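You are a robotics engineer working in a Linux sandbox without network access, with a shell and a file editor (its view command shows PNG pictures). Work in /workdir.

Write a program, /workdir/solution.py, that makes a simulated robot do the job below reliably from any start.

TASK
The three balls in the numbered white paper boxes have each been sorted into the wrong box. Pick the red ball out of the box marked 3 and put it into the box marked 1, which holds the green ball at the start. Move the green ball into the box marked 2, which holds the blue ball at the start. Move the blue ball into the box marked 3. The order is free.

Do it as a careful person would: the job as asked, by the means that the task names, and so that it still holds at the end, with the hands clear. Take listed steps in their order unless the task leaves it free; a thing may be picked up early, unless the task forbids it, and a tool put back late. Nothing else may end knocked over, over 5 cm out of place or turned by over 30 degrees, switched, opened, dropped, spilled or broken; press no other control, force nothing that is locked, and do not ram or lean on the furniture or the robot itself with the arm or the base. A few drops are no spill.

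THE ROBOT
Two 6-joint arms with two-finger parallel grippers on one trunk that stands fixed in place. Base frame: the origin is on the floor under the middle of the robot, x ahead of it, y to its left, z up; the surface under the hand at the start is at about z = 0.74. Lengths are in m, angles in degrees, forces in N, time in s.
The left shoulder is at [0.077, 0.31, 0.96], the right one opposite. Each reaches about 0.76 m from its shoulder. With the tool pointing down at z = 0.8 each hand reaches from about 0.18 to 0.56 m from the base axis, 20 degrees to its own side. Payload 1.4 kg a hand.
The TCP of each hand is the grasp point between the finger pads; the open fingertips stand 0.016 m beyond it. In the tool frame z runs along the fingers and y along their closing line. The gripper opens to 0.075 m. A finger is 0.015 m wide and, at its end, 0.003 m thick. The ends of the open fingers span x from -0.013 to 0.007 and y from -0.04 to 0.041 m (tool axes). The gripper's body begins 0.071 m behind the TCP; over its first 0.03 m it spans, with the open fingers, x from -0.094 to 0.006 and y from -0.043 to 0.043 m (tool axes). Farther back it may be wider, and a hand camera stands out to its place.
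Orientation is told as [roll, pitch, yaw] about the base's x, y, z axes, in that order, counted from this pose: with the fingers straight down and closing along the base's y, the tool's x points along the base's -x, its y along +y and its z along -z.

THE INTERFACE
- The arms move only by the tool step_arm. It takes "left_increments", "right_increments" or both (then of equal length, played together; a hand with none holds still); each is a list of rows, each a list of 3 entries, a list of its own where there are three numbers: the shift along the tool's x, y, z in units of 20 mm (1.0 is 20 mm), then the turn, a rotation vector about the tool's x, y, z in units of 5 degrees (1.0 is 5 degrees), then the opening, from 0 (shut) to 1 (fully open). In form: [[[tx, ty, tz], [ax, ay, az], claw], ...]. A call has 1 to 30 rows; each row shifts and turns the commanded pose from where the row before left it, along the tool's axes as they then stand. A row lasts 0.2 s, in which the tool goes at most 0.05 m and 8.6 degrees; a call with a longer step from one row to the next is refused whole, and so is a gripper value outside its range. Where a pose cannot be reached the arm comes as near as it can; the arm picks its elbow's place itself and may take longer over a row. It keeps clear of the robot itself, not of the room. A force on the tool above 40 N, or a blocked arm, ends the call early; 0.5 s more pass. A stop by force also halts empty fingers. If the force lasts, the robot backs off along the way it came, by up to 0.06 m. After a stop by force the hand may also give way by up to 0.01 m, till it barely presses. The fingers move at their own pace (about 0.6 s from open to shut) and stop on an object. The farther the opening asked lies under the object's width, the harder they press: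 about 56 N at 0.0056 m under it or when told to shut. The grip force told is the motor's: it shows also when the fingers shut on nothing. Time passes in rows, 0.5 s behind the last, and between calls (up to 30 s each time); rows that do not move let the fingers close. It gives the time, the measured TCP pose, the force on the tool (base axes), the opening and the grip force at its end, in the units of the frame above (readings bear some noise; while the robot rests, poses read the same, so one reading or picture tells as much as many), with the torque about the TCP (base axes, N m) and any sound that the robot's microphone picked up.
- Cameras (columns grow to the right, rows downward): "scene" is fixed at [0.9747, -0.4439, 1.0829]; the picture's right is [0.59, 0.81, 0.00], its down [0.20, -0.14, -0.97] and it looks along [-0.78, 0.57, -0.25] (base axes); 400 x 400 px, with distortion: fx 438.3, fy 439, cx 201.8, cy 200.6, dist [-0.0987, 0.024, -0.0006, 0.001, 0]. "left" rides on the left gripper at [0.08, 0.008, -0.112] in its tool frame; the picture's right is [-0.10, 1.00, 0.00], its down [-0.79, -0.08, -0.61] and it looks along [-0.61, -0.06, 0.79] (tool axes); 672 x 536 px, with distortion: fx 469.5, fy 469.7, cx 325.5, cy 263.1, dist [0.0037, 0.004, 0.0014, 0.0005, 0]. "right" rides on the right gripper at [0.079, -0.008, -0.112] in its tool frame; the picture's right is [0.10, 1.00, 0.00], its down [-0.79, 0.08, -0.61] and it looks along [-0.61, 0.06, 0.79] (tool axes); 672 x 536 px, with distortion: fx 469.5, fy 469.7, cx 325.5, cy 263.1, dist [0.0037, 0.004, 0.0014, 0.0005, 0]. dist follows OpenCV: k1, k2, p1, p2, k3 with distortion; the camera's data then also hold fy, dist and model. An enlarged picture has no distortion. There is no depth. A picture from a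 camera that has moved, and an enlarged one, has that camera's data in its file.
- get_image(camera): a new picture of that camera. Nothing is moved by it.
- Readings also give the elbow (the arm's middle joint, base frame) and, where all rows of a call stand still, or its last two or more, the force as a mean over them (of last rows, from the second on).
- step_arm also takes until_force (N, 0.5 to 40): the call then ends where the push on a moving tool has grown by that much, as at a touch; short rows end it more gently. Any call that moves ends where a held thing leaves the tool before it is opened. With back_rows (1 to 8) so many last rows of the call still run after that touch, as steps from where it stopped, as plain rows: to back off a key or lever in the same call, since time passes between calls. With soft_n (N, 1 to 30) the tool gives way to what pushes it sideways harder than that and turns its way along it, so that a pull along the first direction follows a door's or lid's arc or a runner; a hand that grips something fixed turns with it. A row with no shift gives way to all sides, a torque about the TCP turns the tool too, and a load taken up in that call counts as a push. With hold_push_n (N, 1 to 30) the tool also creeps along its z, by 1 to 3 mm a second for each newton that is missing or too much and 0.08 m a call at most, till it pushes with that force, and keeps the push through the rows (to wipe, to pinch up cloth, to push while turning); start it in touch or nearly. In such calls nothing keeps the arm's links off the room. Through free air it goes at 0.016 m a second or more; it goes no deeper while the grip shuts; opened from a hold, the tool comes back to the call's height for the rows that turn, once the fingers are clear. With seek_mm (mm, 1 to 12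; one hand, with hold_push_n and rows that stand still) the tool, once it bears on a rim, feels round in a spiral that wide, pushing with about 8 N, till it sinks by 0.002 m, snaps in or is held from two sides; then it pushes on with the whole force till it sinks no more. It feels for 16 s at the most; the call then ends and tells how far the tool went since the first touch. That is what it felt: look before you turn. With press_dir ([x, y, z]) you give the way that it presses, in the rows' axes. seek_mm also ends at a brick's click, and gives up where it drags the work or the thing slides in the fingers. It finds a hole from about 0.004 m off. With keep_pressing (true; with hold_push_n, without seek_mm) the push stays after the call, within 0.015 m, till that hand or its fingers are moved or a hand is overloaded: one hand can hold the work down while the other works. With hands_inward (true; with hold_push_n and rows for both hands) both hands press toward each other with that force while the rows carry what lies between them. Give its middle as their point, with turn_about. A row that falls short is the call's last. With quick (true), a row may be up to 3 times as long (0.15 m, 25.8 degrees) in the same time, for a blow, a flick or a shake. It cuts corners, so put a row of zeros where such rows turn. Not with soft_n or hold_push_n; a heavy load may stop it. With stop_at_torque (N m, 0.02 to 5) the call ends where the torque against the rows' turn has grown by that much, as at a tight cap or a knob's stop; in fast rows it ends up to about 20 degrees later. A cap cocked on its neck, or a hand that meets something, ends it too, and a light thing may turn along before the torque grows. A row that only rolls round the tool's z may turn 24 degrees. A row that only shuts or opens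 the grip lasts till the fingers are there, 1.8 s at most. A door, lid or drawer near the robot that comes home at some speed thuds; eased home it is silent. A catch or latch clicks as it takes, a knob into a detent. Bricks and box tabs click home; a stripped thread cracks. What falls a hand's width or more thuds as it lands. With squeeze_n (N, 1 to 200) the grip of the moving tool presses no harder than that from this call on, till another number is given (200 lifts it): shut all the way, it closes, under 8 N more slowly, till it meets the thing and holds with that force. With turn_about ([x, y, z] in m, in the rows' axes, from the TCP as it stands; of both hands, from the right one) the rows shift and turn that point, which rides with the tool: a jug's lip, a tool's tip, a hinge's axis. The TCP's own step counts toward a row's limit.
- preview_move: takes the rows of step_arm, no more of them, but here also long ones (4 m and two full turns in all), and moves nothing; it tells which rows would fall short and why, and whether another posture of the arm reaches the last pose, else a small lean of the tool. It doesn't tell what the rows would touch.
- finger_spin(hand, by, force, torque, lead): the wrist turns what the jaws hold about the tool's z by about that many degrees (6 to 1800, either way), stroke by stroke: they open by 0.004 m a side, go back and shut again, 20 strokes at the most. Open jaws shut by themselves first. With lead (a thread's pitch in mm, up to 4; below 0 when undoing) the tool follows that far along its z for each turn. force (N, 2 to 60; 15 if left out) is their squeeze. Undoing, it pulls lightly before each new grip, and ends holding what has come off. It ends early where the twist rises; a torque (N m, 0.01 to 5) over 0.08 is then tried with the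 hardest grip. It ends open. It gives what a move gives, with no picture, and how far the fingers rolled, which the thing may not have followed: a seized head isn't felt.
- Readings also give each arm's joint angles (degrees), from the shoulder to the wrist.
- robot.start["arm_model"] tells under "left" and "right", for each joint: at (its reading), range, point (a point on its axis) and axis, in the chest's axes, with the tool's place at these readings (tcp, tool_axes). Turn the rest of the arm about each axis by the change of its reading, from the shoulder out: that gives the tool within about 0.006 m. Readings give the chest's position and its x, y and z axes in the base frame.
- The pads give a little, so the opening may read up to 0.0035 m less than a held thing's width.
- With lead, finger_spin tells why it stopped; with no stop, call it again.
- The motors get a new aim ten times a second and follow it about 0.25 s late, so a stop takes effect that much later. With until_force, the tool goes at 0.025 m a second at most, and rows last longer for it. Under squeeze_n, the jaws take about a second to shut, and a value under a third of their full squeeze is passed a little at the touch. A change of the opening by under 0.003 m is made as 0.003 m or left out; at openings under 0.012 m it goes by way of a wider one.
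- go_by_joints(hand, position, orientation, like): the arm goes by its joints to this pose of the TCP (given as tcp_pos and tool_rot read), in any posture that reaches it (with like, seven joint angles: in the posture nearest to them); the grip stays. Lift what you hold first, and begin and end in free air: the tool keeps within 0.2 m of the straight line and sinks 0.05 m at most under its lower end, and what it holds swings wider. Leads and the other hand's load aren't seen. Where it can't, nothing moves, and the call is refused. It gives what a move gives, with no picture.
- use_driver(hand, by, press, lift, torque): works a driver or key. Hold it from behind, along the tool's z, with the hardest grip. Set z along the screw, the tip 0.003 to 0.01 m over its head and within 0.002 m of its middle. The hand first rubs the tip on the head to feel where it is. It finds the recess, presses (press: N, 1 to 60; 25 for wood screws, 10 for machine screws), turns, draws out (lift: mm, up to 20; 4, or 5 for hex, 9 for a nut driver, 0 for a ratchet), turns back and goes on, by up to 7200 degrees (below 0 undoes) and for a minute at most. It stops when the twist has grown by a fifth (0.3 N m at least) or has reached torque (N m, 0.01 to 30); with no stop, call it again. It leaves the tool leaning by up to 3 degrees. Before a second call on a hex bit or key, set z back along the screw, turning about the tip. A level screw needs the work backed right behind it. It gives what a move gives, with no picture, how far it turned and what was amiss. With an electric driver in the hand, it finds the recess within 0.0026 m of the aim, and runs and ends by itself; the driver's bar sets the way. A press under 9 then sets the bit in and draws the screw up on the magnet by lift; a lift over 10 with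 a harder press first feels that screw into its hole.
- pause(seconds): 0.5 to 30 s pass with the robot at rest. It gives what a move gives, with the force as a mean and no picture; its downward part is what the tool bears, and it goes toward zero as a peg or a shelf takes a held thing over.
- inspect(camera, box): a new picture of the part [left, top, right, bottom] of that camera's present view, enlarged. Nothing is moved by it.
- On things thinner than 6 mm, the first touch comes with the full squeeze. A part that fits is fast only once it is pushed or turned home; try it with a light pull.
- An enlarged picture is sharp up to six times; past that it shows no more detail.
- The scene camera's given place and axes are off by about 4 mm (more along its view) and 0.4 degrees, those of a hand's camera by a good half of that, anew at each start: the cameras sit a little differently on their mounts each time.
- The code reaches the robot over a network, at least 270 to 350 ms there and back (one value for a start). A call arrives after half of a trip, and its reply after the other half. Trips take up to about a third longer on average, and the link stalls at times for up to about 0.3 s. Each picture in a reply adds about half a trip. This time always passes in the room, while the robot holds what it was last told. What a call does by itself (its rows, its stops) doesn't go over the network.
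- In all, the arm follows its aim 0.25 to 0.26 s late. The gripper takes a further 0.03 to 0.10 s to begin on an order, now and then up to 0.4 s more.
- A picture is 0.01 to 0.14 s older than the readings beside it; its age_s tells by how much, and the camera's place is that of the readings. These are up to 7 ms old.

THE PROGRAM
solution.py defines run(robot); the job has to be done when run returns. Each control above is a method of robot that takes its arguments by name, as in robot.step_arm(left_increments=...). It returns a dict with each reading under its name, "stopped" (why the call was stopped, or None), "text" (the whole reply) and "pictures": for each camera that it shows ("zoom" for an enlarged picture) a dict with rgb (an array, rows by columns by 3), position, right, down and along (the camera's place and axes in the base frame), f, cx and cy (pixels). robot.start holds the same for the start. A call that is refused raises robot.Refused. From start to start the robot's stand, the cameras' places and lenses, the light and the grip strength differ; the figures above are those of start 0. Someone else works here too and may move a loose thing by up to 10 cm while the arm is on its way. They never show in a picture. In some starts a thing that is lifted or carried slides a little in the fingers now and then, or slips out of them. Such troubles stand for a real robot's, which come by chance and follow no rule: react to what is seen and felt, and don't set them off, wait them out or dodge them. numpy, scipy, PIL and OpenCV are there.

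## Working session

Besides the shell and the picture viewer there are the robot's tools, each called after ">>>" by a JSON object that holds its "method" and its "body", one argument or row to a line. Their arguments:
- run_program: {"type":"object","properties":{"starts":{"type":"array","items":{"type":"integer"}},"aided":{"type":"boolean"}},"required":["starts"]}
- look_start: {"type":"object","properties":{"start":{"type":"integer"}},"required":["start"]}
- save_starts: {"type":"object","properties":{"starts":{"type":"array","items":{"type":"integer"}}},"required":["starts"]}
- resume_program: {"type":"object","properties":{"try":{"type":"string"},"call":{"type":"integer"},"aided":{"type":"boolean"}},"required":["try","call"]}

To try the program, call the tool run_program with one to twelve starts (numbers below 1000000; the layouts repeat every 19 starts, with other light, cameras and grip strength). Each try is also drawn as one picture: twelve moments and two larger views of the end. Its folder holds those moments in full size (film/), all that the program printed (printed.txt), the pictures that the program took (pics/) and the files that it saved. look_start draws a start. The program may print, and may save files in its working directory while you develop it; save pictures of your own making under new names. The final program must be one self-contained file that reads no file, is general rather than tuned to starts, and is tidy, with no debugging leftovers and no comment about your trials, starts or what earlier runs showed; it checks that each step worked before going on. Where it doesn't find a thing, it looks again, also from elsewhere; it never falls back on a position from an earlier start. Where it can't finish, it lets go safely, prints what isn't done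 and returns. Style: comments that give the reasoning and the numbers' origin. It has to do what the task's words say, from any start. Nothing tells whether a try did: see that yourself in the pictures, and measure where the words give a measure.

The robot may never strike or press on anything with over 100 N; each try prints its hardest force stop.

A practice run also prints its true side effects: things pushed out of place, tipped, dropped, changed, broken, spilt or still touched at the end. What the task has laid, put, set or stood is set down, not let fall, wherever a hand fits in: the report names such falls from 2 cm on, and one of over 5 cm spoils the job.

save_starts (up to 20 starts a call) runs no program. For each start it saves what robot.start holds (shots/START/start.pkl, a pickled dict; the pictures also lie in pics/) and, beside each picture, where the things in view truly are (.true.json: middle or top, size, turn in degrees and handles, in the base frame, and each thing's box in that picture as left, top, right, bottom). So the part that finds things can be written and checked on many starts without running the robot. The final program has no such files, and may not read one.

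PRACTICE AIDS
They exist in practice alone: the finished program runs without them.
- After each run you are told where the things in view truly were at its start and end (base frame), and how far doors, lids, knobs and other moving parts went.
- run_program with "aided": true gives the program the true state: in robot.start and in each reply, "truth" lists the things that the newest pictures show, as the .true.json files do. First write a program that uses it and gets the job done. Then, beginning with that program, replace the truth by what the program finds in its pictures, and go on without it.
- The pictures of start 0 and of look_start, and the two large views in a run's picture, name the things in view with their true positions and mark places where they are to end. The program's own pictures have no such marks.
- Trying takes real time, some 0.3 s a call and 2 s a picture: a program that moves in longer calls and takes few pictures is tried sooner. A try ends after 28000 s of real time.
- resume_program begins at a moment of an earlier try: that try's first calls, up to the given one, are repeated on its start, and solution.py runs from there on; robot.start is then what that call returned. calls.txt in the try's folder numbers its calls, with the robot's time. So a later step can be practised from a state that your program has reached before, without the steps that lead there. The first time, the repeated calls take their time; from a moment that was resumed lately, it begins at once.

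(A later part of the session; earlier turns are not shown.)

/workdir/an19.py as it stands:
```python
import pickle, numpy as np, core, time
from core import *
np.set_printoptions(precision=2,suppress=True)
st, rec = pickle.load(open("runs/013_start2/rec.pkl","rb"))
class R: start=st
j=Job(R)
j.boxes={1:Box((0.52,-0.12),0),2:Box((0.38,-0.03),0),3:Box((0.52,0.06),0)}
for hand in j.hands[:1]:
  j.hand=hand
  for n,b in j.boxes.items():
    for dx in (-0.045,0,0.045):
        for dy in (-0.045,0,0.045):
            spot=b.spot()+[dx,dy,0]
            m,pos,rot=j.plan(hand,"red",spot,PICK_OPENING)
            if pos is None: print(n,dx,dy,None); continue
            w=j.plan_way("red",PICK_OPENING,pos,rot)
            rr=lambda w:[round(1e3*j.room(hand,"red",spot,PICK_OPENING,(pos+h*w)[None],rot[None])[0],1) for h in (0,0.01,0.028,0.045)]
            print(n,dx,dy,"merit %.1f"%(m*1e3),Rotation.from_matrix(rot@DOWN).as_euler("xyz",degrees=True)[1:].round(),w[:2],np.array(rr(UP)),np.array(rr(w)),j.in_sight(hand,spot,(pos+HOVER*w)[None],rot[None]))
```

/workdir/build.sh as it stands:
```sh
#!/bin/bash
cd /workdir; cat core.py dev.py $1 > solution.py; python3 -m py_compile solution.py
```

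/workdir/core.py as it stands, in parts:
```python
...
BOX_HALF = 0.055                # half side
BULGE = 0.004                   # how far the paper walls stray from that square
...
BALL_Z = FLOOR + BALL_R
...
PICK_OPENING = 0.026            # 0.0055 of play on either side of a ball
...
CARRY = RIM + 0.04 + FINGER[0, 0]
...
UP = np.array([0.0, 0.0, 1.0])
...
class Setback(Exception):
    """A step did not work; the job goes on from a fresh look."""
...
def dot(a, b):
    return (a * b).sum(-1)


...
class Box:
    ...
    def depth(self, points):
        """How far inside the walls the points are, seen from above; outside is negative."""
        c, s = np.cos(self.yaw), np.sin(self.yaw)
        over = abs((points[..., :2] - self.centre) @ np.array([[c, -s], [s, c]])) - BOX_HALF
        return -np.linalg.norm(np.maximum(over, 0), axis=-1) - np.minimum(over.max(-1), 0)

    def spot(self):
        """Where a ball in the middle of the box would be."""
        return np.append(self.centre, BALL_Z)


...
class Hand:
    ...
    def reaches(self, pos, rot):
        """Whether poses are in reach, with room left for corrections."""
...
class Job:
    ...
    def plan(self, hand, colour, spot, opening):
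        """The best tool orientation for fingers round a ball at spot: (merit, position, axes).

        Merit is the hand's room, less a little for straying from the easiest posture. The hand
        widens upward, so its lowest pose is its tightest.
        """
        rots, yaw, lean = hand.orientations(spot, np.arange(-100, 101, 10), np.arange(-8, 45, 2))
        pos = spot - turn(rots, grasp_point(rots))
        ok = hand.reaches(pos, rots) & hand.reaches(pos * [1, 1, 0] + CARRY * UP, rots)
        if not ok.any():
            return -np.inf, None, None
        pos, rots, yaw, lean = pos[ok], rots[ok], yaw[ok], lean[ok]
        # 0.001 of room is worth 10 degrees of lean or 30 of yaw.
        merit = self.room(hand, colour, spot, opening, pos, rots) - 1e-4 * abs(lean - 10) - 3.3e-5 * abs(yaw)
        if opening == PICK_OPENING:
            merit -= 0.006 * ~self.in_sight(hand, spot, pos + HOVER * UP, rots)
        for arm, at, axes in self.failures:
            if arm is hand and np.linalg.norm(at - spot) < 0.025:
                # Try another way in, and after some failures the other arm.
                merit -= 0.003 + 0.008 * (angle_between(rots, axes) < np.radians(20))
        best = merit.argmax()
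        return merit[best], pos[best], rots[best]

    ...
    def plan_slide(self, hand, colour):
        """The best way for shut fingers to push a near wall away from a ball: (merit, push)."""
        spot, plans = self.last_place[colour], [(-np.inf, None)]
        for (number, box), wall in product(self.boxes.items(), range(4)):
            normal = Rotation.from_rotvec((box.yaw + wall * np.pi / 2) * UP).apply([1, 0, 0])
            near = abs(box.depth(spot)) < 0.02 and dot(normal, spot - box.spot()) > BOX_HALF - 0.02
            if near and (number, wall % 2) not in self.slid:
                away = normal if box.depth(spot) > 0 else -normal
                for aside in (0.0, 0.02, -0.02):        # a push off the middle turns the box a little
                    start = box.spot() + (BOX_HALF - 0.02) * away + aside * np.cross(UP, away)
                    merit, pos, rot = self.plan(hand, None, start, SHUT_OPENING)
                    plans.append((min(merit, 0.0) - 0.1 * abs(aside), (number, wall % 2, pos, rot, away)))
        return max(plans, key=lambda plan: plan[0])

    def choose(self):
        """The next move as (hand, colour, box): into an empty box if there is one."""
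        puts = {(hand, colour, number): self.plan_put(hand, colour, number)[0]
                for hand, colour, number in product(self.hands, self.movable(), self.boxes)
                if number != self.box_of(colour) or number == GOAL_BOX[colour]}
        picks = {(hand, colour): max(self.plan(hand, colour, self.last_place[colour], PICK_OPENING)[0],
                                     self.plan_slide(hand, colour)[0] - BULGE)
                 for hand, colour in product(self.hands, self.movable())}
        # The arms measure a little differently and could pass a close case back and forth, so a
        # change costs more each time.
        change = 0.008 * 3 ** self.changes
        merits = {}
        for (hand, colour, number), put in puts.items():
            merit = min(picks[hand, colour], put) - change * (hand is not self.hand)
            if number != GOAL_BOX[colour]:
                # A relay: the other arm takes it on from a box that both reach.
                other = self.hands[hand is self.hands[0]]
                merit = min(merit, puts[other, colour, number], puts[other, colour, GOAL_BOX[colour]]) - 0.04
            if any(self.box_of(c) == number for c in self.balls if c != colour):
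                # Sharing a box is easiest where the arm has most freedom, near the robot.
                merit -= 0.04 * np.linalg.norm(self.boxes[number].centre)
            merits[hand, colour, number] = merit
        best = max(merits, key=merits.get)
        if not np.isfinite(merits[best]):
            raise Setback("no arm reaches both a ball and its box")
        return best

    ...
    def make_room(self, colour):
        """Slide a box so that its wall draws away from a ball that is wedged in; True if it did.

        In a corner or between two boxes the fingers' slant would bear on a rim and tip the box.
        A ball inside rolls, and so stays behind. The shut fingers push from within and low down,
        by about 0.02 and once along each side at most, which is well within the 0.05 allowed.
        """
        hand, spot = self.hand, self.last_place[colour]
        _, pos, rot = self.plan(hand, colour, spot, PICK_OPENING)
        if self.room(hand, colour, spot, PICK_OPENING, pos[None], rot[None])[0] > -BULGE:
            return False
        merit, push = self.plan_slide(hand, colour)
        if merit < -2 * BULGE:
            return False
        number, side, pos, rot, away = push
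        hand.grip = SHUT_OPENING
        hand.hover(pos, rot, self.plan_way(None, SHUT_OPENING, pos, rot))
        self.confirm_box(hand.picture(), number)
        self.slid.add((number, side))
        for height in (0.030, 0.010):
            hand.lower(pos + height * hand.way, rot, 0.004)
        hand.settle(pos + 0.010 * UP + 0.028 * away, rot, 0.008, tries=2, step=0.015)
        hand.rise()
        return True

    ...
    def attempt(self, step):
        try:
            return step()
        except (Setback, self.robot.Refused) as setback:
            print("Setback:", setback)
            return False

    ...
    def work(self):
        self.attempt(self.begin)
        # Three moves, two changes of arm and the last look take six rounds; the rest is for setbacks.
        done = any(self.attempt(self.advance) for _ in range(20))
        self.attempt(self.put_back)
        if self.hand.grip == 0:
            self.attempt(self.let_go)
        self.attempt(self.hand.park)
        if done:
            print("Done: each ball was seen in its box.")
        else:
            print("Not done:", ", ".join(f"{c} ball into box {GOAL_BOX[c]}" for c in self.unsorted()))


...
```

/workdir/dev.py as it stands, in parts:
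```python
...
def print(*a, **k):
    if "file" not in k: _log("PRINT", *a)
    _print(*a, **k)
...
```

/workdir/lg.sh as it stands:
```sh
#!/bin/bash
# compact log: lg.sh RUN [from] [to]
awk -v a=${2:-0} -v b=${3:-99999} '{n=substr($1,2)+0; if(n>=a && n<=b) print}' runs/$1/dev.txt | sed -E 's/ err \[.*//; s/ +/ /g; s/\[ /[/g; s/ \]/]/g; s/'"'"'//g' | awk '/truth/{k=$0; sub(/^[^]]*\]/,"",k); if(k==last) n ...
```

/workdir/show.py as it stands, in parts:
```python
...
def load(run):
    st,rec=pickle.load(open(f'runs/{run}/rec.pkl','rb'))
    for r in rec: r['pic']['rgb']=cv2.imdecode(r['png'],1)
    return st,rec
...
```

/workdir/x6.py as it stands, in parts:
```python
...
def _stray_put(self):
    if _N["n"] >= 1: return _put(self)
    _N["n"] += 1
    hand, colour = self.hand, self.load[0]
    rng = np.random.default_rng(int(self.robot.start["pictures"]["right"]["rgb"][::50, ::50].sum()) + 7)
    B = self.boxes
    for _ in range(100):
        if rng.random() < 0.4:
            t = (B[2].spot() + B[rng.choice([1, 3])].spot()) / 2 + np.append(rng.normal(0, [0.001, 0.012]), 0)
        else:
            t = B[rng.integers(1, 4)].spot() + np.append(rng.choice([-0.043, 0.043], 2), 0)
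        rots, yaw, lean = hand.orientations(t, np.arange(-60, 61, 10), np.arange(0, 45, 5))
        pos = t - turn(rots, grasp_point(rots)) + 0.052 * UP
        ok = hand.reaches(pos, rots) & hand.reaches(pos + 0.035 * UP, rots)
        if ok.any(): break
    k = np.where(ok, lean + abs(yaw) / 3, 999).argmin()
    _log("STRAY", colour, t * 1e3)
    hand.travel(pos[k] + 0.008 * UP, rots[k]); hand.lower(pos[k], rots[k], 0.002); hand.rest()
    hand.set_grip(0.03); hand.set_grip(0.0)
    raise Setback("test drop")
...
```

```bash
cd /workdir && python3 - <<'EOF'
s=open("core.py").read()
def rep(a,b,n=1):
    global s
    assert s.count(a)==n,(a,s.count(a))
    s=s.replace(a,b)
rep('''        """Slide a box so that its wall draws away from a ball that is wedged in; True if it did.

        In a corner or between two boxes the fingers' slant would bear on a rim and tip the box.
        A ball inside rolls, and so stays behind. The shut fingers push from within and low down,
        by about 0.02 and once along each side at most, which is well within the 0.05 allowed.
''','''        """Slide a box away from a ball that is wedged at its wall; True if it did.

        In a corner or between two boxes the fingers' slant would bear on a rim and tip the box.
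        A ball outside is left behind; one inside rolls on, off the wall, as the box stops. The shut
        fingers push from within and low down, by about 0.02 and once along each side at most,
        which is well within the 0.05 allowed.
''')
rep('''        """The best way for shut fingers to push a near wall away from a ball: (merit, push)."""''',
'''        """The best way for shut fingers to push a box away from a ball at its wall: (merit, push)."""''')
rep('''            normal = Rotation.from_rotvec((box.yaw + wall * np.pi / 2) * UP).apply([1, 0, 0])
            near = abs(box.depth(spot)) < 0.02 and dot(normal, spot - box.spot()) > BOX_HALF - 0.02
            if near and (number, wall % 2) not in self.slid:
                away = normal if box.depth(spot) > 0 else -normal
''','''            away = Rotation.from_rotvec((box.yaw + wall * np.pi / 2) * UP).apply([1, 0, 0])
            near = abs(box.depth(spot)) < 0.02 and dot(away, box.spot() - spot) > BOX_HALF - 0.02
            if near and (number, wall % 2) not in self.slid:
''')
rep("0.028 * away, rot, 0.008, tries=2, step=0.015","0.024 * away, rot, 0.008, tries=2, step=0.015")
open("core.py","w").write(s)
x=open("x6.py").read()
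x=x.replace("if rng.random() < 0.4:","if rng.random() < 0.0:").replace("[-0.043, 0.043]","[-0.040, 0.040]").replace("+ 0.052 * UP","+ 0.056 * UP")
open("x7.py","w").write(x)
EOF
./build.sh x7.py; cat > cs.sh <<'EOF'
#!/bin/bash
for r in "$@"; do r=$(basename $r); echo == $r; ./lg.sh $r 40 | grep -E "CHOOSE|grip|STOP|PRINT|SLID|STRAY|WAY|truth" | awk '/truth/{n=0; k=""; for(i=3;i<=NF;i++) if($i ~ /^p/) k=k" "$i; if(k==last) next; last=k} {print}' | cut -c1-150 | awk '/CHOOSE.*(red|blue)/{skip=1} /CHOOSE.*green/{skip=0} skip&&!/truth/{next} /grip 0.0[23]/||/test drop/||/grip 0.0 w 0.0 f .* 80[0-9]/{next}{print}' | sed 's/truth //' | head -${N:-16}; done
EOF
chmod +x cs.sh
```

```text
(no output)
```

>>> {"method": "run_program", "body": {
  "starts": [1,9,4,0,2,3],
  "aided": true
}}

```text
start 1: the program ran to its end; ended at 763 s after 507 calls; force stops 0; side effects: box was pushed out of place; picture: runs/020_start1/film.png
truly, at the start (base frame, m): ball middle [0.57, 0.06, 0.749], turned -90.0 degrees; paper box middle [0.572, -0.116, 0.763], turned -90.0 degrees; ball middle [0.57, -0.12, 0.749], turned -90.0 degrees; paper box middle [0.432, -0.035, 0.764], turned -90.0 degrees; ball middle [0.43, -0.03, 0.749], turned -90.0 degrees; paper box middle [0.573, 0.055, 0.764], turned -90.0 degrees; pen button middle [0.654, 0.147, 0.745], slid to -0.0 (shut 0.0, open 0.006); large gear wheel middle [0.672, -0.335, 0.825], turned -90.0 degrees
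truly, at the end (base frame, m): ball middle [0.569, -0.118, 0.749], turned -89.0 degrees; paper box middle [0.573, -0.116, 0.763], turned -90.0 degrees; ball middle [0.57, 0.068, 0.749], turned 25.0 degrees; paper box middle [0.435, -0.036, 0.764], turned -90.0 degrees; ball middle [0.588, 0.123, 0.749], turned 20.0 degrees; paper box middle [0.544, 0.116, 0.764], turned -16.0 degrees
truly, parts that move: pen button slides from 0 (shut) to 6 (open) mm: -0 at the start, -0 to -0 on the way, -0 at the end
Setback: test drop
Setback: something is in the way of the left hand
Setback: something is in the way of the left hand
Setback: box 2 is not where it was
Setback: box 2 is not where it was
Setback: box 2 is not where it was
Setback: box 2 is not where it was
Setback: box 2 is not where it was
Setback: box 2 is not where it was
Setback: box 2 is not where it was
Setback: box 2 is not where it was
Setback: box 2 is not where it was
Setback: box 2 is nowhere in view
Setback: box 2 is nowhere in view
Setback: box 2 is nowhere in view
Setback: the left hand has not reached the floor
Not done: green ball into box 2

start 9: the program ran to its end; ended at 482 s after 314 calls; force stops 0; side effects: box was pushed out of place; picture: runs/020_start9/film.png
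truly, at the start (base frame, m): ball middle [0.57, 0.06, 0.749], turned -90.0 degrees; paper box middle [0.572, -0.116, 0.763], turned -90.0 degrees; ball middle [0.57, -0.12, 0.749], turned -90.0 degrees; paper box middle [0.432, -0.035, 0.764], turned -90.0 degrees; ball middle [0.43, -0.03, 0.749], turned -90.0 degrees; paper box middle [0.573, 0.055, 0.764], turned -90.0 degrees; pen button middle [0.654, 0.147, 0.745], slid to -0.0 (shut 0.0, open 0.006)
truly, at the end (base frame, m): ball middle [0.571, -0.119, 0.749], turned -93.0 degrees; paper box middle [0.572, -0.116, 0.763], turned -90.0 degrees; ball middle [0.433, -0.056, 0.749], turned 69.0 degrees; paper box middle [0.431, -0.057, 0.764], turned -92.0 degrees; ball middle [0.543, 0.007, 0.749], turned -79.0 degrees; paper box middle [0.536, 0.037, 0.764], turned -53.0 degrees
truly, parts that move: pen button slides from 0 (shut) to 6 (open) mm: -0 at the start, -0 to -0 on the way, -0 at the end
Setback: test drop
Done: each ball was seen in its box.

start 4: the program ran to its end; ended at 1225 s after 733 calls; force stops 0; side effects: none; picture: runs/020_start4/film.png
truly, at the start (base frame, m): ball middle [0.52, 0.06, 0.749], turned -90.0 degrees; paper box middle [0.522, -0.116, 0.763], turned -90.0 degrees; ball middle [0.52, -0.12, 0.749], turned -90.0 degrees; paper box middle [0.382, -0.035, 0.764], turned -90.0 degrees; ball middle [0.38, -0.03, 0.749], turned -90.0 degrees; paper box middle [0.523, 0.055, 0.764], turned -90.0 degrees
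truly, at the end (base frame, m): paper box middle [0.5, -0.095, 0.763], turned -95.0 degrees; ball middle [0.378, -0.013, 0.749], turned -108.0 degrees; paper box middle [0.383, -0.017, 0.764], turned -89.0 degrees; ball middle [0.521, 0.014, 0.749], turned -94.0 degrees; paper box middle [0.523, 0.055, 0.764], turned -90.0 degrees; plastic bag middle [0.634, -0.374, 0.886]; five-hole strut middle [0.646, -0.525, 0.826], turned 10.0 degrees
truly, parts that move: pen button slides from 0 (shut) to 6 (open) mm: -0 at the start, -0 to -0 on the way, -0 at the end; control key slides from 0 (shut) to 3 (open) mm: -0 at the start, -0 to -0 on the way, -0 at the end; function key slides from 0 (shut) to 3 (open) mm: -0 at the start, -0 to -0 on the way, -0 at the end; shift key slides from 0 (shut) to 3 (open) mm: -0 at the start, -0 to -0 on the way, -0 at the end; grave key slides from 0 (shut) to 3 (open) mm: -0 at the start, -0 to -0 on the way, -0 at the end; alt key slides from 0 (shut) to 3 (open) mm: -0 at the start, -0 to -0 on the way, -0 at the end
Setback: test drop
Setback: the left hand has not reached the floor
Setback: the green ball is not where it was
Setback: something is in the way of the right hand
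Setback: the fingers missed the green ball
Setback: the green ball is not where it was
Done: each ball was seen in its box.

start 0: the program ran to its end; ended at 529 s after 316 calls; force stops 0; side effects: none; picture: runs/020_start0/film.png
truly, at the start (base frame, m): ball middle [0.52, 0.06, 0.749], turned -90.0 degrees; paper box middle [0.522, -0.116, 0.763], turned -90.0 degrees; ball middle [0.52, -0.12, 0.749], turned -90.0 degrees; paper box middle [0.382, -0.035, 0.764], turned -90.0 degrees; ball middle [0.38, -0.03, 0.749], turned -90.0 degrees; paper box middle [0.523, 0.055, 0.764], turned -90.0 degrees; plastic bag middle [0.634, -0.374, 0.886]; insulating tape roll middle [0.663, -0.202, 0.749], turned -90.0 degrees; whiteboard marker middle [0.692, -0.271, 0.749], turned -76.0 degrees
truly, at the end (base frame, m): ball middle [0.519, -0.122, 0.749], turned -64.0 degrees; paper box middle [0.523, -0.116, 0.763], turned -90.0 degrees; ball middle [0.379, -0.031, 0.749], turned 164.0 degrees; paper box middle [0.382, -0.037, 0.764], turned -90.0 degrees; ball middle [0.543, 0.071, 0.749], turned -97.0 degrees; paper box middle [0.539, 0.056, 0.764], turned -95.0 degrees; plastic bag middle [0.634, -0.374, 0.886]; pen button middle [0.604, 0.147, 0.745], slid to -0.0 (shut 0.0, open 0.006)
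truly, parts that move: escape key slides from 0 (shut) to 3 (open) mm: -0 at the start, -0 to -0 on the way, -0 at the end; caps lock key slides from 0 (shut) to 3 (open) mm: -0 at the start, -0 to -0 on the way, -0 at the end; tab key slides from 0 (shut) to 3 (open) mm: -0 at the start, -0 to -0 on the way, -0 at the end; grave key slides from 0 (shut) to 3 (open) mm: -0 at the start, -0 to -0 on the way, -0 at the end; pen button slides from 0 (shut) to 6 (open) mm: -0 at the start, -0 to -0 on the way, -0 at the end; control key slides from 0 (shut) to 3 (open) mm: -0 at the start, -0 to -0 on the way, -0 at the end; function key slides from 0 (shut) to 3 (open) mm: -0 at the start, -0 to -0 on the way, -0 at the end
Setback: test drop
Setback: the green ball is not where it was
Done: each ball was seen in its box.

start 2: the program ran to its end; ended at 364 s after 233 calls; force stops 0; side effects: ball green boxed was dropped, not set down; ball was let fall 5 cm into its place; picture: runs/020_start2/film.png
truly, at the start (base frame, m): ball middle [0.52, 0.01, 0.749], turned -90.0 degrees; paper box middle [0.522, -0.166, 0.763], turned -90.0 degrees; ball middle [0.52, -0.17, 0.749], turned -90.0 degrees; paper box middle [0.382, -0.085, 0.764], turned -90.0 degrees; ball middle [0.38, -0.08, 0.749], turned -90.0 degrees; paper box middle [0.523, 0.005, 0.764], turned -90.0 degrees; large gear wheel middle [0.622, -0.385, 0.825], turned -90.0 degrees; plastic bag middle [0.634, -0.424, 0.886]; insulating tape roll middle [0.663, -0.252, 0.749], turned -90.0 degrees; whiteboard marker middle [0.692, -0.321, 0.749], turned -76.0 degrees
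truly, at the end (base frame, m): ball middle [0.519, -0.169, 0.749], turned -80.0 degrees; paper box middle [0.522, -0.165, 0.763], turned -90.0 degrees; paper box middle [0.378, -0.092, 0.764], turned -96.0 degrees; ball middle [0.523, 0.007, 0.749], turned -81.0 degrees; paper box middle [0.524, 0.007, 0.764], turned -90.0 degrees; large gear wheel middle [0.622, -0.385, 0.825], turned -90.0 degrees; plastic bag middle [0.634, -0.424, 0.886]; insulating tape roll middle [0.663, -0.252, 0.749], turned -90.0 degrees
truly, parts that move: pen button slides from 0 (shut) to 6 (open) mm: -0 at the start, -0 to -0 on the way, -0 at the end; control key slides from 0 (shut) to 3 (open) mm: -0 at the start, -0 to -0 on the way, -0 at the end; shift key slides from 0 (shut) to 3 (open) mm: -0 at the start, -0 to -0 on the way, -0 at the end; function key slides from 0 (shut) to 3 (open) mm: -0 at the start, -0 to -0 on the way, -0 at the end
Setback: test drop
Setback: box 2 is not where it was
Setback: the fingers missed the green ball
Done: each ball was seen in its box.

start 3: the program ran to its end; ended at 377 s after 235 calls; force stops 0; side effects: none; picture: runs/020_start3/film.png
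truly, at the start (base frame, m): ball middle [0.47, 0.06, 0.749], turned -90.0 degrees; paper box middle [0.472, -0.116, 0.763], turned -90.0 degrees; ball middle [0.47, -0.12, 0.749], turned -90.0 degrees; paper box middle [0.332, -0.035, 0.764], turned -90.0 degrees; ball middle [0.33, -0.03, 0.749], turned -90.0 degrees; paper box middle [0.473, 0.055, 0.764], turned -90.0 degrees; plastic bag middle [0.584, -0.374, 0.886]; insulating tape roll middle [0.613, -0.202, 0.749], turned -90.0 degrees; pen button middle [0.554, 0.147, 0.745], slid to -0.0 (shut 0.0, open 0.006); whiteboard marker middle [0.642, -0.271, 0.749], turned -76.0 degrees; ballpoint pen middle [0.609, 0.163, 0.745], turned 108.0 degrees; marker cap middle [0.696, -0.259, 0.748], turned -76.0 degrees
truly, at the end (base frame, m): ball middle [0.471, -0.125, 0.749], turned 102.0 degrees; paper box middle [0.474, -0.11, 0.763], turned -79.0 degrees; ball middle [0.327, -0.031, 0.749], turned 124.0 degrees; paper box middle [0.333, -0.035, 0.764], turned -90.0 degrees; ball middle [0.47, 0.059, 0.749], turned -124.0 degrees; paper box middle [0.473, 0.055, 0.764], turned -90.0 degrees; plastic bag middle [0.584, -0.374, 0.886]; five-hole strut middle [0.595, -0.509, 0.826], turned 7.0 degrees; five-hole strut middle [0.596, -0.525, 0.826], turned 10.0 degrees; pen button middle [0.554, 0.147, 0.745], slid to -0.0 (shut 0.0, open 0.006); insulating tape roll middle [0.613, -0.202, 0.749], turned -90.0 degrees; whiteboard marker middle [0.642, -0.271, 0.749], turned -76.0 degrees; ballpoint pen middle [0.609, 0.163, 0.745], turned 108.0 degrees; sorting tray middle [0.677, -0.478, 0.84], turned -86.0 degrees
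truly, parts that move: pen button slides from 0 (shut) to 6 (open) mm: -0 at the start, -0 to -0 on the way, -0 at the end; control key slides from 0 (shut) to 3 (open) mm: -0 at the start, -0 to -0 on the way, -0 at the end; shift key slides from 0 (shut) to 3 (open) mm: -0 at the start, -0 to -0 on the way, -0 at the end; function key slides from 0 (shut) to 3 (open) mm: -0 at the start, -0 to -0 on the way, -0 at the end; escape key slides from 0 (shut) to 3 (open) mm: -0 at the start, -0 to -0 on the way, -0 at the end
Setback: test drop
Setback: box 1 is not where it was
Done: each ball was seen in its box.
```

```bash
cd /workdir && N=14 ./cs.sh 020_start1 020_start9 020_start4 020_start0 020_start2 020_start3 | sed -E 's/\[([0-9]+) [0-9.]+\]/\1/; s/,7[0-9][0-9]\)/)/g; s/ F \[.*//'
```

```text
== 020_start1
50 b(569,60) p(573,-116)+0 b(533,24) p(432,-35)+0 b(430,-30) p(571,55)+0
211 CHOOSE left (green, 2)
237 CHOOSE left (green, 2)
237 WAY [-20. 0. 100.] room [9.4] [-0. -40. -5.3]
247 SLID (green,)
251 b(569,-118) p(573,-116)+0 b(543,26) p(432,-35)+0 b(591,70) p(589,56)-2
267 CHOOSE left (green, 2)
267 WAY [-10. -17.3 100.] room [1.] [-0. -20. 7.]
278 SLID (green,)
282 b(569,-118) p(573,-116)+0 b(552,44) p(432,-35)+0 b(596,92) p(595,78)+3
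298 CHOOSE left (green, 2)
298 WAY [0. 0. 100.] room [-10.7] [0. -32. -99.1]
309 b(569,-118) p(573,-116)+0 b(553,44) p(432,-35)+0 b(597,91) p(597,77)+3
313 b(569,-118) p(573,-116)+0 b(554,43) p(432,-35)+0 b(597,89) p(598,75)+3
== 020_start9
50 b(570,60) p(572,-116)+0 b(534,101) p(432,-35)+0 b(430,-30) p(573,55)+0
128 b(571,-119) p(572,-116)+0 b(534,101) p(432,-35)+0 b(598,69) p(572,55)+0
140 CHOOSE right (green, 2)
140 WAY [0. 0. 100.] room [-1.6] [0. -44. 43.2]
150 SLID (green,)
155 b(571,-119) p(572,-116)+0 b(547,100) p(432,-35)+0 b(612,71) p(589,56)+3
167 CHOOSE right (green, 2)
167 WAY [0. 0. 100.] room [-1.5] [0. -44. -8.3]
177 SLID (green,)
181 b(571,-119) p(572,-116)+0 b(546,-1) p(431,-57)-2 b(610,1) p(583,40)+4
244 CHOOSE left (green, 2)
266 CHOOSE left (green, 2)
266 WAY [20. 34.6 100.] room [-15.8] [0. -30. -72.2]
274 b(571,-119) p(572,-116)+0 b(540,-3) p(431,-57)-2 b(599,12) p(575,42)+9
== 020_start4
48 b(520,60) p(522,-116)+0 b(482,-159) p(382,-35)+0 b(380,-30) p(523,55)+0
136 CHOOSE right (green, 2)
136 WAY [-20. 0. 100.] room [10.1] [0. -42. 9.5]
145 SLID (green,)
149 b(533,-116) p(538,-115)-2 b(490,-157) p(382,-35)+0 b(522,51) p(523,55)+0
220 CHOOSE right (green, 2)
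295 CHOOSE left (green, 2)
317 CHOOSE left (green, 2)
317 WAY [20. 34.6 100.] room [-19.4] [0. -44. -86.2]
325 b(488,-117) p(535,-115)-2 b(487,-156) p(382,-35)+0 b(522,51) p(523,55)+0
328 b(486,-118) p(528,-115)-2 b(485,-157) p(382,-35)+0 b(521,13) p(523,53)+0
329 PRINT Setback: the left hand has not reached the floor
335 b(479,-123) p(527,-122)-6 b(477,-147) p(382,-35)+0 b(521,14) p(523,55)+0
350 CHOOSE right (green, 2)
== 020_start0
48 b(520,60) p(523,-117)+0 b(476,38) p(382,-35)+0 p(523,55)+0
77 b(518,-121,809) p(523,-117)+0 b(478,39) p(382,-35)+0 p(525,58)+0
87 b(519,-122) p(523,-116)+0 b(478,39) p(382,-35)+0 p(525,58)+0
116 b(519,-122) p(523,-116)+0 b(478,39) p(383,-36)+0 b(530,69,805) p(525,58)+0
126 b(519,-122) p(523,-116)+0 b(478,40) p(383,-36)+0 b(533,72) p(525,59)+0
198 CHOOSE left (green, 2)
220 CHOOSE left (green, 2)
220 WAY [-20. 0. 100.] room [9.5] [0. -40. -5.3]
229 SLID (green,)
233 b(519,-122) p(523,-116)+0 b(499,42) p(383,-36)+0 b(545,73) p(543,60)-1
249 CHOOSE left (green, 2)
249 WAY [20. 34.6 100.] room [-1.4] [0. -8. -0.9]
253 PRINT Setback: the green ball is not where it was
273 CHOOSE left (green, 2)
== 020_start2
41 grip 0.0 w 0.0 f 0.2 pos [419.4 -125.5 812.]
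48 b(520,10) p(522,-165)+0 b(419,-121) p(382,-85)+0 b(380,-80) p(523,5)+0
76 b(517,-169,812) p(522,-165)+0 b(419,-121) p(382,-85)+0 b(380,-80) p(524,7)+0
137 CHOOSE right (green, 2)
137 WAY [-10. -17.3 100.] room [10.6] [-0. -42. 87.3]
146 SLID (green,)
150 b(519,-169) p(522,-165)+0 b(418,-116) p(382,-76)-3 b(523,7) p(524,7)+0
159 CHOOSE right (green, 2)
159 WAY [20. 0. 100.] room [10.] [0. 0. -1.8]
169 SLID (green,)
173 b(519,-169) p(522,-165)+0 b(405,-115) p(368,-76)-2 b(523,7) p(524,7)+0
182 CHOOSE right (green, 2)
182 WAY [-20. 34.6 100.] room [-6.2] [0. -44. -52.3]
186 PRINT Setback: box 2 is not where it was
== 020_start3
41 grip 0.0 w 0.0 f 34.3 pos [426.7 -74.8 811.4]
48 b(470,60) p(473,-116)+0 b(437,-153) p(332,-35)+0 b(330,-30) p(473,55)+0
116 b(473,-115) p(473,-116)+0 b(437,-153) p(333,-35)+0 b(467,57,807) p(473,55)+0
134 CHOOSE right (green, 2)
134 WAY [-17.3 10. 100.] room [10.6] [-0. -42. 2.7]
144 SLID (green,)
148 b(480,-114) p(483,-115)-2 b(443,-152) p(333,-35)+0 b(470,59) p(473,55)+0
156 CHOOSE right (green, 2)
156 WAY [-0. -20. 100.] room [10.2] [0. -42. 87.8]
160 PRINT Setback: box 1 is not where it was
173 CHOOSE right (green, 2)
173 WAY [-0. -20. 100.] room [10.3] [0. -42. 88.1]
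182 SLID (green,)
186 b(479,-96) p(482,-95)+0 b(443,-135) p(333,-35)+0 b(470,59) p(473,55)+0
```

```bash
cd /workdir && ./lg.sh 020_start1 313 | grep -E "CHOOSE|grip|STOP|PRINT|SLID|WAY|truth|boxes" | sed -E 's/\[([0-9]+) [0-9.]+\]/\1/; s/ F \[.*//' | cut -c1-150 | sed -n 14,50p
```

```text
338 boxes 0.01 [381.2 -22.1] [([389.2 -16.1], 27, 0.44, 0.57)]
338 boxes 0.11 [381.2 -22.1] [([435.2 7.9], 39, 0.55, 0.63)]
339 PRINT Setback: something is in the way of the left hand
345 truth b(569,-118,749) p(573,-116,763)+0 b(345,32,910) p(435,-36,764)+0 b(415,88,902) p(364,80,934)+46
345 boxes 0.12 [381.2 -22.1] [([361.2 -14.1], 39, 0.62, 0.8), ([497.2 7.9], -18, 0.4, 0.81), ([433.2 83.9], -15, 0.33, 0.65)]
345 WAY [0. 0. 100.] room [12.] [0. -10. -66.2]
350 truth b(569,-118,749) p(573,-116,763)+0 b(366,3,805) p(435,-36,764)+0 b(452,30,798) p(400,42,827)+25
350 boxes 0.01 [361.2 -14.1] [([371.2 -14.1], 0, 0.35, 0.59)]
350 boxes 0.11 [361.2 -14.1] [([421.2 -8.1], 21, 0.55, 0.64), ([335.2 41.9], -45, 0.27, 0.38)]
350 PRINT Setback: box 2 is not where it was
355 truth b(569,-118,749) p(573,-116,763)+0 b(324,37,911) p(435,-36,764)+0 b(396,91,902) p(346,84,933)+44
355 boxes 0.12 [361.2 -14.1] [([339.2 -10.1], 36, 0.62, 0.8), ([477.2 7.9], -18, 0.41, 0.81), ([417.2 87.9], -21, 0.35, 0.63)]
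355 WAY [0. 0. 100.] room [12.] [0. -10. -48.]
360 truth b(569,-118,749) p(573,-116,763)+0 b(344,6,804) p(435,-36,764)+0 b(417,59,798) p(365,55,826)+44
360 boxes 0.01 [339.2 -10.1] [([347.2 -4.1], 15, 0.33, 0.58)]
360 boxes 0.11 [339.2 -10.1] [([397.2 15.9], 36, 0.55, 0.63), ([299.2 35.9], -27, 0.29, 0.38)]
360 PRINT Setback: box 2 is not where it was
365 truth b(569,-118,749) p(573,-116,763)+0 b(306,45,912) p(435,-36,764)+0 b(378,98,904) p(327,92,935)+44
365 boxes 0.12 [339.2 -10.1] [([321.2 -4.1], 36, 0.62, 0.8), ([453.2 13.9], -21, 0.4, 0.83), ([395.2 95.9], -21, 0.32, 0.59)]
365 WAY [0. 0. 100.] room [12.] [0. -10. -49.3]
370 truth b(569,-118,749) p(573,-116,763)+0 b(326,11,805) p(435,-36,764)+0 b(400,62,798) p(347,59,826)+42
370 boxes 0.01 [321.2 -4.1] [([329.2 1.9], 15, 0.35, 0.58)]
370 boxes 0.11 [321.2 -4.1] [([379.2 17.9], 36, 0.55, 0.64), ([283.2 43.9], -30, 0.28, 0.37)]
370 PRINT Setback: box 2 is not where it was
375 truth b(569,-118,749) p(573,-116,763)+0 b(287,53,908) p(435,-36,764)+0 b(361,104,899) p(310,99,931)+42
375 boxes 0.12 [321.2 -4.1] [([301.2 7.9], 33, 0.62, 0.79), ([385.2 65.9], 36, 0.38, 0.88), ([439.2 -18.1], 33, 0.22, 0.59)]
375 WAY [0. 0. 100.] room [12.] [0. -10. -50.5]
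380 truth b(569,-118,749) p(573,-116,763)+0 b(305,25,803) p(435,-36,764)+0 b(380,74,796) p(328,72,825)+41
380 boxes 0.01 [301.2 7.9] [([309.2 13.9], 15, 0.33, 0.59)]
380 boxes 0.11 [301.2 7.9] [([357.2 31.9], 36, 0.55, 0.63)]
380 PRINT Setback: box 2 is not where it was
385 truth b(569,-118,749) p(573,-116,763)+0 b(269,65,908) p(435,-36,764)+0 b(344,115,900) p(293,111,931)+41
385 boxes 0.12 [301.2 7.9] [([281.2 19.9], 33, 0.62, 0.79), ([369.2 75.9], 36, 0.37, 0.88), ([419.2 -10.1], 30, 0.22, 0.59)]
385 WAY [0. 0. 100.] room [12.] [0. -10. -51.7]
390 truth b(569,-118,749) p(573,-116,763)+0 b(286,35,803) p(435,-36,764)+0 b(362,83,795) p(309,83,824)+40
390 boxes 0.01 [281.2 19.9] [([289.2 25.9], 12, 0.33, 0.58)]
390 boxes 0.11 [281.2 19.9] [([339.2 39.9], 33, 0.55, 0.64), ([245.2 71.9], -30, 0.28, 0.35)]
```

```bash
cd /workdir && python3 - <<'EOF'
s=open("core.py").read()
def rep(a,b,n=1):
    global s
    assert s.count(a)==n,(a,s.count(a))
    s=s.replace(a,b)
rep('''        A ball outside is left behind; one inside rolls on, off the wall, as the box stops. The shut
        fingers push from within and low down, by about 0.02 and once along each side at most,
        which is well within the 0.05 allowed.
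''','''        A ball outside is left behind; one inside may roll on, off the wall, as the box stops. The
        shut fingers push from within and low down, by about 0.02 and once along each side at most,
        which is well within the 0.05 allowed.
''')
rep('''        if self.room(hand, colour, spot, PICK_OPENING, pos[None], rot[None])[0] > -BULGE:
            return False
        merit, push = self.plan_slide(hand, colour)
        if merit < -2 * BULGE:
            return False
''','''        wedged = pos is None or self.room(hand, colour, spot, PICK_OPENING, pos[None], rot[None])[0] < -BULGE
        _, push = self.plan_slide(hand, colour)
        if not wedged or push is None:
            return False
''')
rep('''                    plans.append((min(merit, 0.0) - 0.1 * abs(aside), (number, wall % 2, pos, rot, away)))
''','''                    if merit > -2 * BULGE:
                        plans.append((min(merit, 0.0) - 0.1 * abs(aside), (number, wall % 2, pos, rot, away)))
''')
rep('''        ok = hand.reaches(pos, rots) & hand.reaches(pos * [1, 1, 0] + CARRY * UP, rots)
        if not ok.any():
            return -np.inf, None, None
        pos, rots, yaw, lean = pos[ok], rots[ok], yaw[ok], lean[ok]
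        # 0.001 of room is worth 10 degrees of lean or 30 of yaw.
        merit = self.room(hand, colour, spot, opening, pos, rots) - 1e-4 * abs(lean - 10) - 3.3e-5 * abs(yaw)
''','''        ok = hand.reaches(pos, rots) & hand.reaches(pos * [1, 1, 0] + CARRY * UP, rots)
        pos, rots, yaw, lean = pos[ok], rots[ok], yaw[ok], lean[ok]
        room = self.room(hand, colour, spot, opening, pos, rots)
        # A light box yields a little, but with an overlap of a finger's width the finger would
        # come down on the rim or outside it.
        usable = room > -0.013
        if not usable.any():
            return -np.inf, None, None
        # 0.001 of room is worth 10 degrees of lean or 30 of yaw.
        merit = np.where(usable, room, -np.inf) - 1e-4 * abs(lean - 10) - 3.3e-5 * abs(yaw)
''')
rep('''raise Setback("no arm reaches both a ball and its box")''','''raise Setback("no arm can get at both a ball and its box")''')
rep('''        # Three moves, two changes of arm and the last look take six rounds; the rest is for setbacks.
        done = any(self.attempt(self.advance) for _ in range(20))
''','''        # Three moves, two changes of arm and the last look take six rounds; the rest is for setbacks.
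        # A failed descent may push a box by 0.01, so five of them use up the 0.05 allowed.
        done = any(self.attempt(self.advance) for _ in range(20) if len(self.failures) < 5)
''')
open("core.py","w").write(s)
EOF
python3 an19.py 2>&1 | awk '{print $1,$2,$3,$4,$5}' | tr '\n' ';'; python3 - <<'EOF'
import sys; sys.path.insert(0,"/workdir")
import pickle, numpy as np, time
from core import *
st, rec = pickle.load(open("/workdir/runs/013_start2/rec.pkl","rb"))
class R: start=st
j=Job(R); j.boxes={1:Box((0.52,-0.12),0),2:Box((0.38,-0.03),0),3:Box((0.52,0.06),0)}
j.balls={"red":None}; j.last_place={"red":np.array([0.52,0.06,BALL_Z])}
print(j.plan(j.hand,"blue",np.array([0.9,0.5,BALL_Z]),0.026))
EOF
sed -n '/^class Job/,/def box_at/p' core.py | head -20; sed -n '/    def choose/,$p' core.py
```

```text
1 -0.045 -0.045 None ;1 -0.045 0 merit -8.6;1 -0.045 0.045 merit -17.6;1 0 -0.045 merit -9.8;1 0 0 merit 11.7;1 0 0.045 merit -5.6;1 0.045 -0.045 merit -15.6;1 0.045 0 merit -3.3;1 0.045 0.045 merit -14.5;2 -0.045 -0.045 None ;2 -0.045 0 merit -9.5;2 -0.045 0.045 merit -16.9;2 0 -0.045 merit -9.9;2 0 0 merit 11.1;2 0 0.045 merit -5.3;2 0.045 -0.045 merit -16.6;2 0.045 0 merit -4.8;2 0.045 0.045 merit -14.3;3 -0.045 -0.045 None ;3 -0.045 0 merit -17.2;3 -0.045 0.045 None ;3 0 -0.045 merit -16.9;3 0 0 merit 8.3;3 0 0.045 merit -6.2;3 0.045 -0.045 merit -17.2;3 0.045 0 merit -5.2;3 0.045 0.045 merit -14.6;(-inf, None, None)
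class Job:
    def __init__(self, robot):
        self.robot = robot
        self.hands = [Hand(robot, side) for side in ("right", "left")]
        self.hand = self.hands[0]
        self.changes = 0            # of arm, since the last move
        self.balls = {}             # colour: Sighting; missing while held or lost
        self.first_seen = {}        # colour: its earliest Sighting
        self.last_place = {}        # colour: where it was last seen or let go of
        self.boxes = {}             # number: Box
        self.load = None            # (colour, box it is bound for) of the ball in the hand
        self.fallen = set()         # colours that slipped out, and so have not been set down
        self.slid = set()           # (box, 0 or 1): it has been slid along that side
        self.doubts = []            # places that a close look failed to confirm
        self.failures = []          # (hand, position, axes) of descents that did not work

    # -- seeing

    def best_sighting(self, view, colour):
        """The blob that is most like the ball, or None."""
    def choose(self):
        """The next move as (hand, colour, box): into an empty box if there is one."""
        puts = {(hand, colour, number): self.plan_put(hand, colour, number)[0]
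                for hand, colour, number in product(self.hands, self.movable(), self.boxes)
                if number != self.box_of(colour) or number == GOAL_BOX[colour]}
        picks = {(hand, colour): max(self.plan(hand, colour, self.last_place[colour], PICK_OPENING)[0],
                                     self.plan_slide(hand, colour)[0] - BULGE)
                 for hand, colour in product(self.hands, self.movable())}
        # The arms measure a little differently and could pass a close case back and forth, so a
        # change costs more each time.
        change = 0.008 * 3 ** self.changes
        merits = {}
        for (hand, colour, number), put in puts.items():
            merit = min(picks[hand, colour], put) - change * (hand is not self.hand)
            if number != GOAL_BOX[colour]:
                # A relay: the other arm takes it on from a box that both reach.
                other = self.hands[hand is self.hands[0]]
                merit = min(merit, puts[other, colour, number], puts[other, colour, GOAL_BOX[colour]]) - 0.04
            if any(self.box_of(c) == number for c in self.balls if c != colour):
                # Sharing a box is easiest where the arm has most freedom, near the robot.
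                merit -= 0.04 * np.linalg.norm(self.boxes[number].centre)
            merits[hand, colour, number] = merit
        best = max(merits, key=merits.get)
        if not np.isfinite(merits[best]):
            raise Setback("no arm can get at both a ball and its box")
        return best

    def unsorted(self):
        return [colour for colour, number in GOAL_BOX.items()
                if self.box_of(colour) != number or colour in self.fallen]

    def movable(self):
        return [colour for colour in self.unsorted() if colour in self.balls]

    # -- acting

    def take_over(self, hand):
        for other in self.hands:
            if other is not hand:
                other.park()
        self.hand = hand

    def make_room(self, colour):
        """Slide a box away from a ball that is wedged at its wall; True if it did.

        In a corner or between two boxes the fingers' slant would bear on a rim and tip the box.
        A ball outside is left behind; one inside may roll on, off the wall, as the box stops. The
        shut fingers push from within and low down, by about 0.02 and once along each side at most,
        which is well within the 0.05 allowed.
        """
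        hand, spot = self.hand, self.last_place[colour]
        _, pos, rot = self.plan(hand, colour, spot, PICK_OPENING)
        wedged = pos is None or self.room(hand, colour, spot, PICK_OPENING, pos[None], rot[None])[0] < -BULGE
        _, push = self.plan_slide(hand, colour)
        if not wedged or push is None:
            return False
        number, side, pos, rot, away = push
        hand.grip = SHUT_OPENING
        hand.hover(pos, rot, self.plan_way(None, SHUT_OPENING, pos, rot))
        self.confirm_box(hand.picture(), number)
        self.slid.add((number, side))
        for height in (0.030, 0.010):
            hand.lower(pos + height * hand.way, rot, 0.004)
        hand.settle(pos + 0.010 * UP + 0.024 * away, rot, 0.008, tries=2, step=0.015)
        hand.rise()
        return True

    def pick(self, colour, number):
        hand, spot, source = self.hand, self.last_place[colour], self.box_of(colour)
        _, pos, rot = self.plan(hand, colour, spot, PICK_OPENING)
        hand.grip = PICK_OPENING
        hand.hover(pos, rot, self.plan_way(colour, PICK_OPENING, pos, rot))
        view = hand.picture()
        if colour not in self.read_balls(view):
            self.doubt(spot, f"the {colour} ball is not where it was")
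        if source:
            self.confirm_box(view, source)

        # Down in stages, each aimed by an enlarged view as long as the wall leaves one.
        self.fallen.discard(colour)
        self.failures.append((hand, pos, rot))          # until it has worked
        for height in (0.028, 0.010, 0.0):
            self.read_balls(hand.picture(around=self.last_place[colour]))
            if np.linalg.norm(self.last_place[colour] - spot) > 0.012:
                raise Setback(f"the {colour} ball has moved")
            spot = self.last_place[colour]
            pos = spot - rot @ grasp_point(rot)
            if height:
                hand.lower(pos + height * hand.way, rot, 0.0025)
        del self.balls[colour]
        for each in self.hands:
            each.latest.pop(colour, None)
        hand.touch_down(pos, rot)
        hand.set_grip(0.0)
        if not hand.holds_ball():
            raise Setback(f"the fingers missed the {colour} ball")
        self.failures.pop()
        self.load = colour, number
        hand.rise()

    def put(self):
        hand, (colour, number) = self.hand, self.load
        _, pos, rot = self.plan_put(hand, colour, number)
        if pos is None:
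            # Out of this arm's reach now: into the box that it reaches best, and on from there.
            self.load = colour, max(self.boxes, key=lambda n: self.plan_put(hand, colour, n)[0])
            raise Setback(f"box {number} is out of reach")
        hand.hover(pos, rot, self.plan_way(colour, RELEASE_OPENING, pos, rot))
        view = hand.picture()
        if not hand.holds_ball():
            raise Setback(f"the {colour} ball slipped out")
        inmates = {c: self.last_place[c] for c in self.balls if self.box_of(c) == number}
        self.read_balls(view)
        for other, place in inmates.items():
            if np.linalg.norm(self.last_place[other] - place) > 0.012:
                self.doubt(place, f"the {other} ball has moved")
        self.confirm_box(view, number)
        held = hand.held_point(view, colour)
        if held is not None:
            # A ball that has slid toward the tips meets the floor before they do.
            pos = pos + max(0.0, (rot @ (grasp_point(rot) - held))[2]) * UP
        self.set_down(pos, rot)

    def set_down(self, pos, rot):
        hand = self.hand
        self.failures.append((hand, pos, rot))          # until it has worked
        hand.lower(pos + 0.030 * hand.way, rot, 0.004)
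        hand.lower(pos + 0.010 * hand.way, rot, 0.003)
        hand.touch_down(pos, rot)
        self.failures.pop()
        self.let_go()

    def let_go(self):
        """Open the fingers, also after a slip or a miss; the ball is then looked for under them."""
        if self.load:
            self.last_place[self.load[0]] = np.append(self.hand.pose()[0][:2], BALL_Z)
            if not self.hand.holds_ball():
                self.fallen.add(self.load[0])
        self.load = None
        self.hand.set_grip(RELEASE_OPENING)
        self.hand.rise()

    def advance(self):
        """Move one ball, from whatever state things are in; True if there is none left to move."""
        before = self.hand
        before.rest()
        if self.load and before.holds_ball():
            self.find_box(self.load[1])
        else:
            if before.grip == 0:
                self.let_go()
            self.survey()
            if not self.unsorted():
                return True
            hand, colour, number = self.choose()
            if hand is not before or hand is not self.hand:
                # Each arm has its own errors, so it has to make a whole survey for itself.
                self.take_over(hand)
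                self.changes += 1
                return False
            self.changes = 0
            if self.make_room(colour):
                return False
            self.pick(colour, number)
        self.put()
        self.doubts.clear()
        return False

    def put_back(self):
        """Giving up: a ball that is still held goes back to where it was taken from."""
        if self.load:
            colour = self.load[0]
            _, pos, rot = self.plan(self.hand, colour, self.last_place[colour], RELEASE_OPENING)
            if pos is not None:
                self.hand.hover(pos, rot, self.plan_way(colour, RELEASE_OPENING, pos, rot))
                self.set_down(pos, rot)

    def attempt(self, step):
        try:
            return step()
        except (Setback, self.robot.Refused) as setback:
            print("Setback:", setback)
            return False

    def begin(self):
        """See what both hands have in view, and give the job to the arm that is nearer to it."""
        for hand in self.hands:
            self.read_balls(View(hand, self.robot.start["pictures"][hand.side]))
        self.take_over(min(self.hands, key=lambda hand: sum(
            np.linalg.norm(place - hand.base) ** 2 for place in self.last_place.values())))

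    def work(self):
        self.attempt(self.begin)
        # Three moves, two changes of arm and the last look take six rounds; the rest is for setbacks.
        # A failed descent may push a box by 0.01, so five of them use up the 0.05 allowed.
        done = any(self.attempt(self.advance) for _ in range(20) if len(self.failures) < 5)
        self.attempt(self.put_back)
        if self.hand.grip == 0:
            self.attempt(self.let_go)
        self.attempt(self.hand.park)
        if done:
            print("Done: each ball was seen in its box.")
        else:
            print("Not done:", ", ".join(f"{c} ball into box {GOAL_BOX[c]}" for c in self.unsorted()))


def run(robot):
    Job(robot).work()
```

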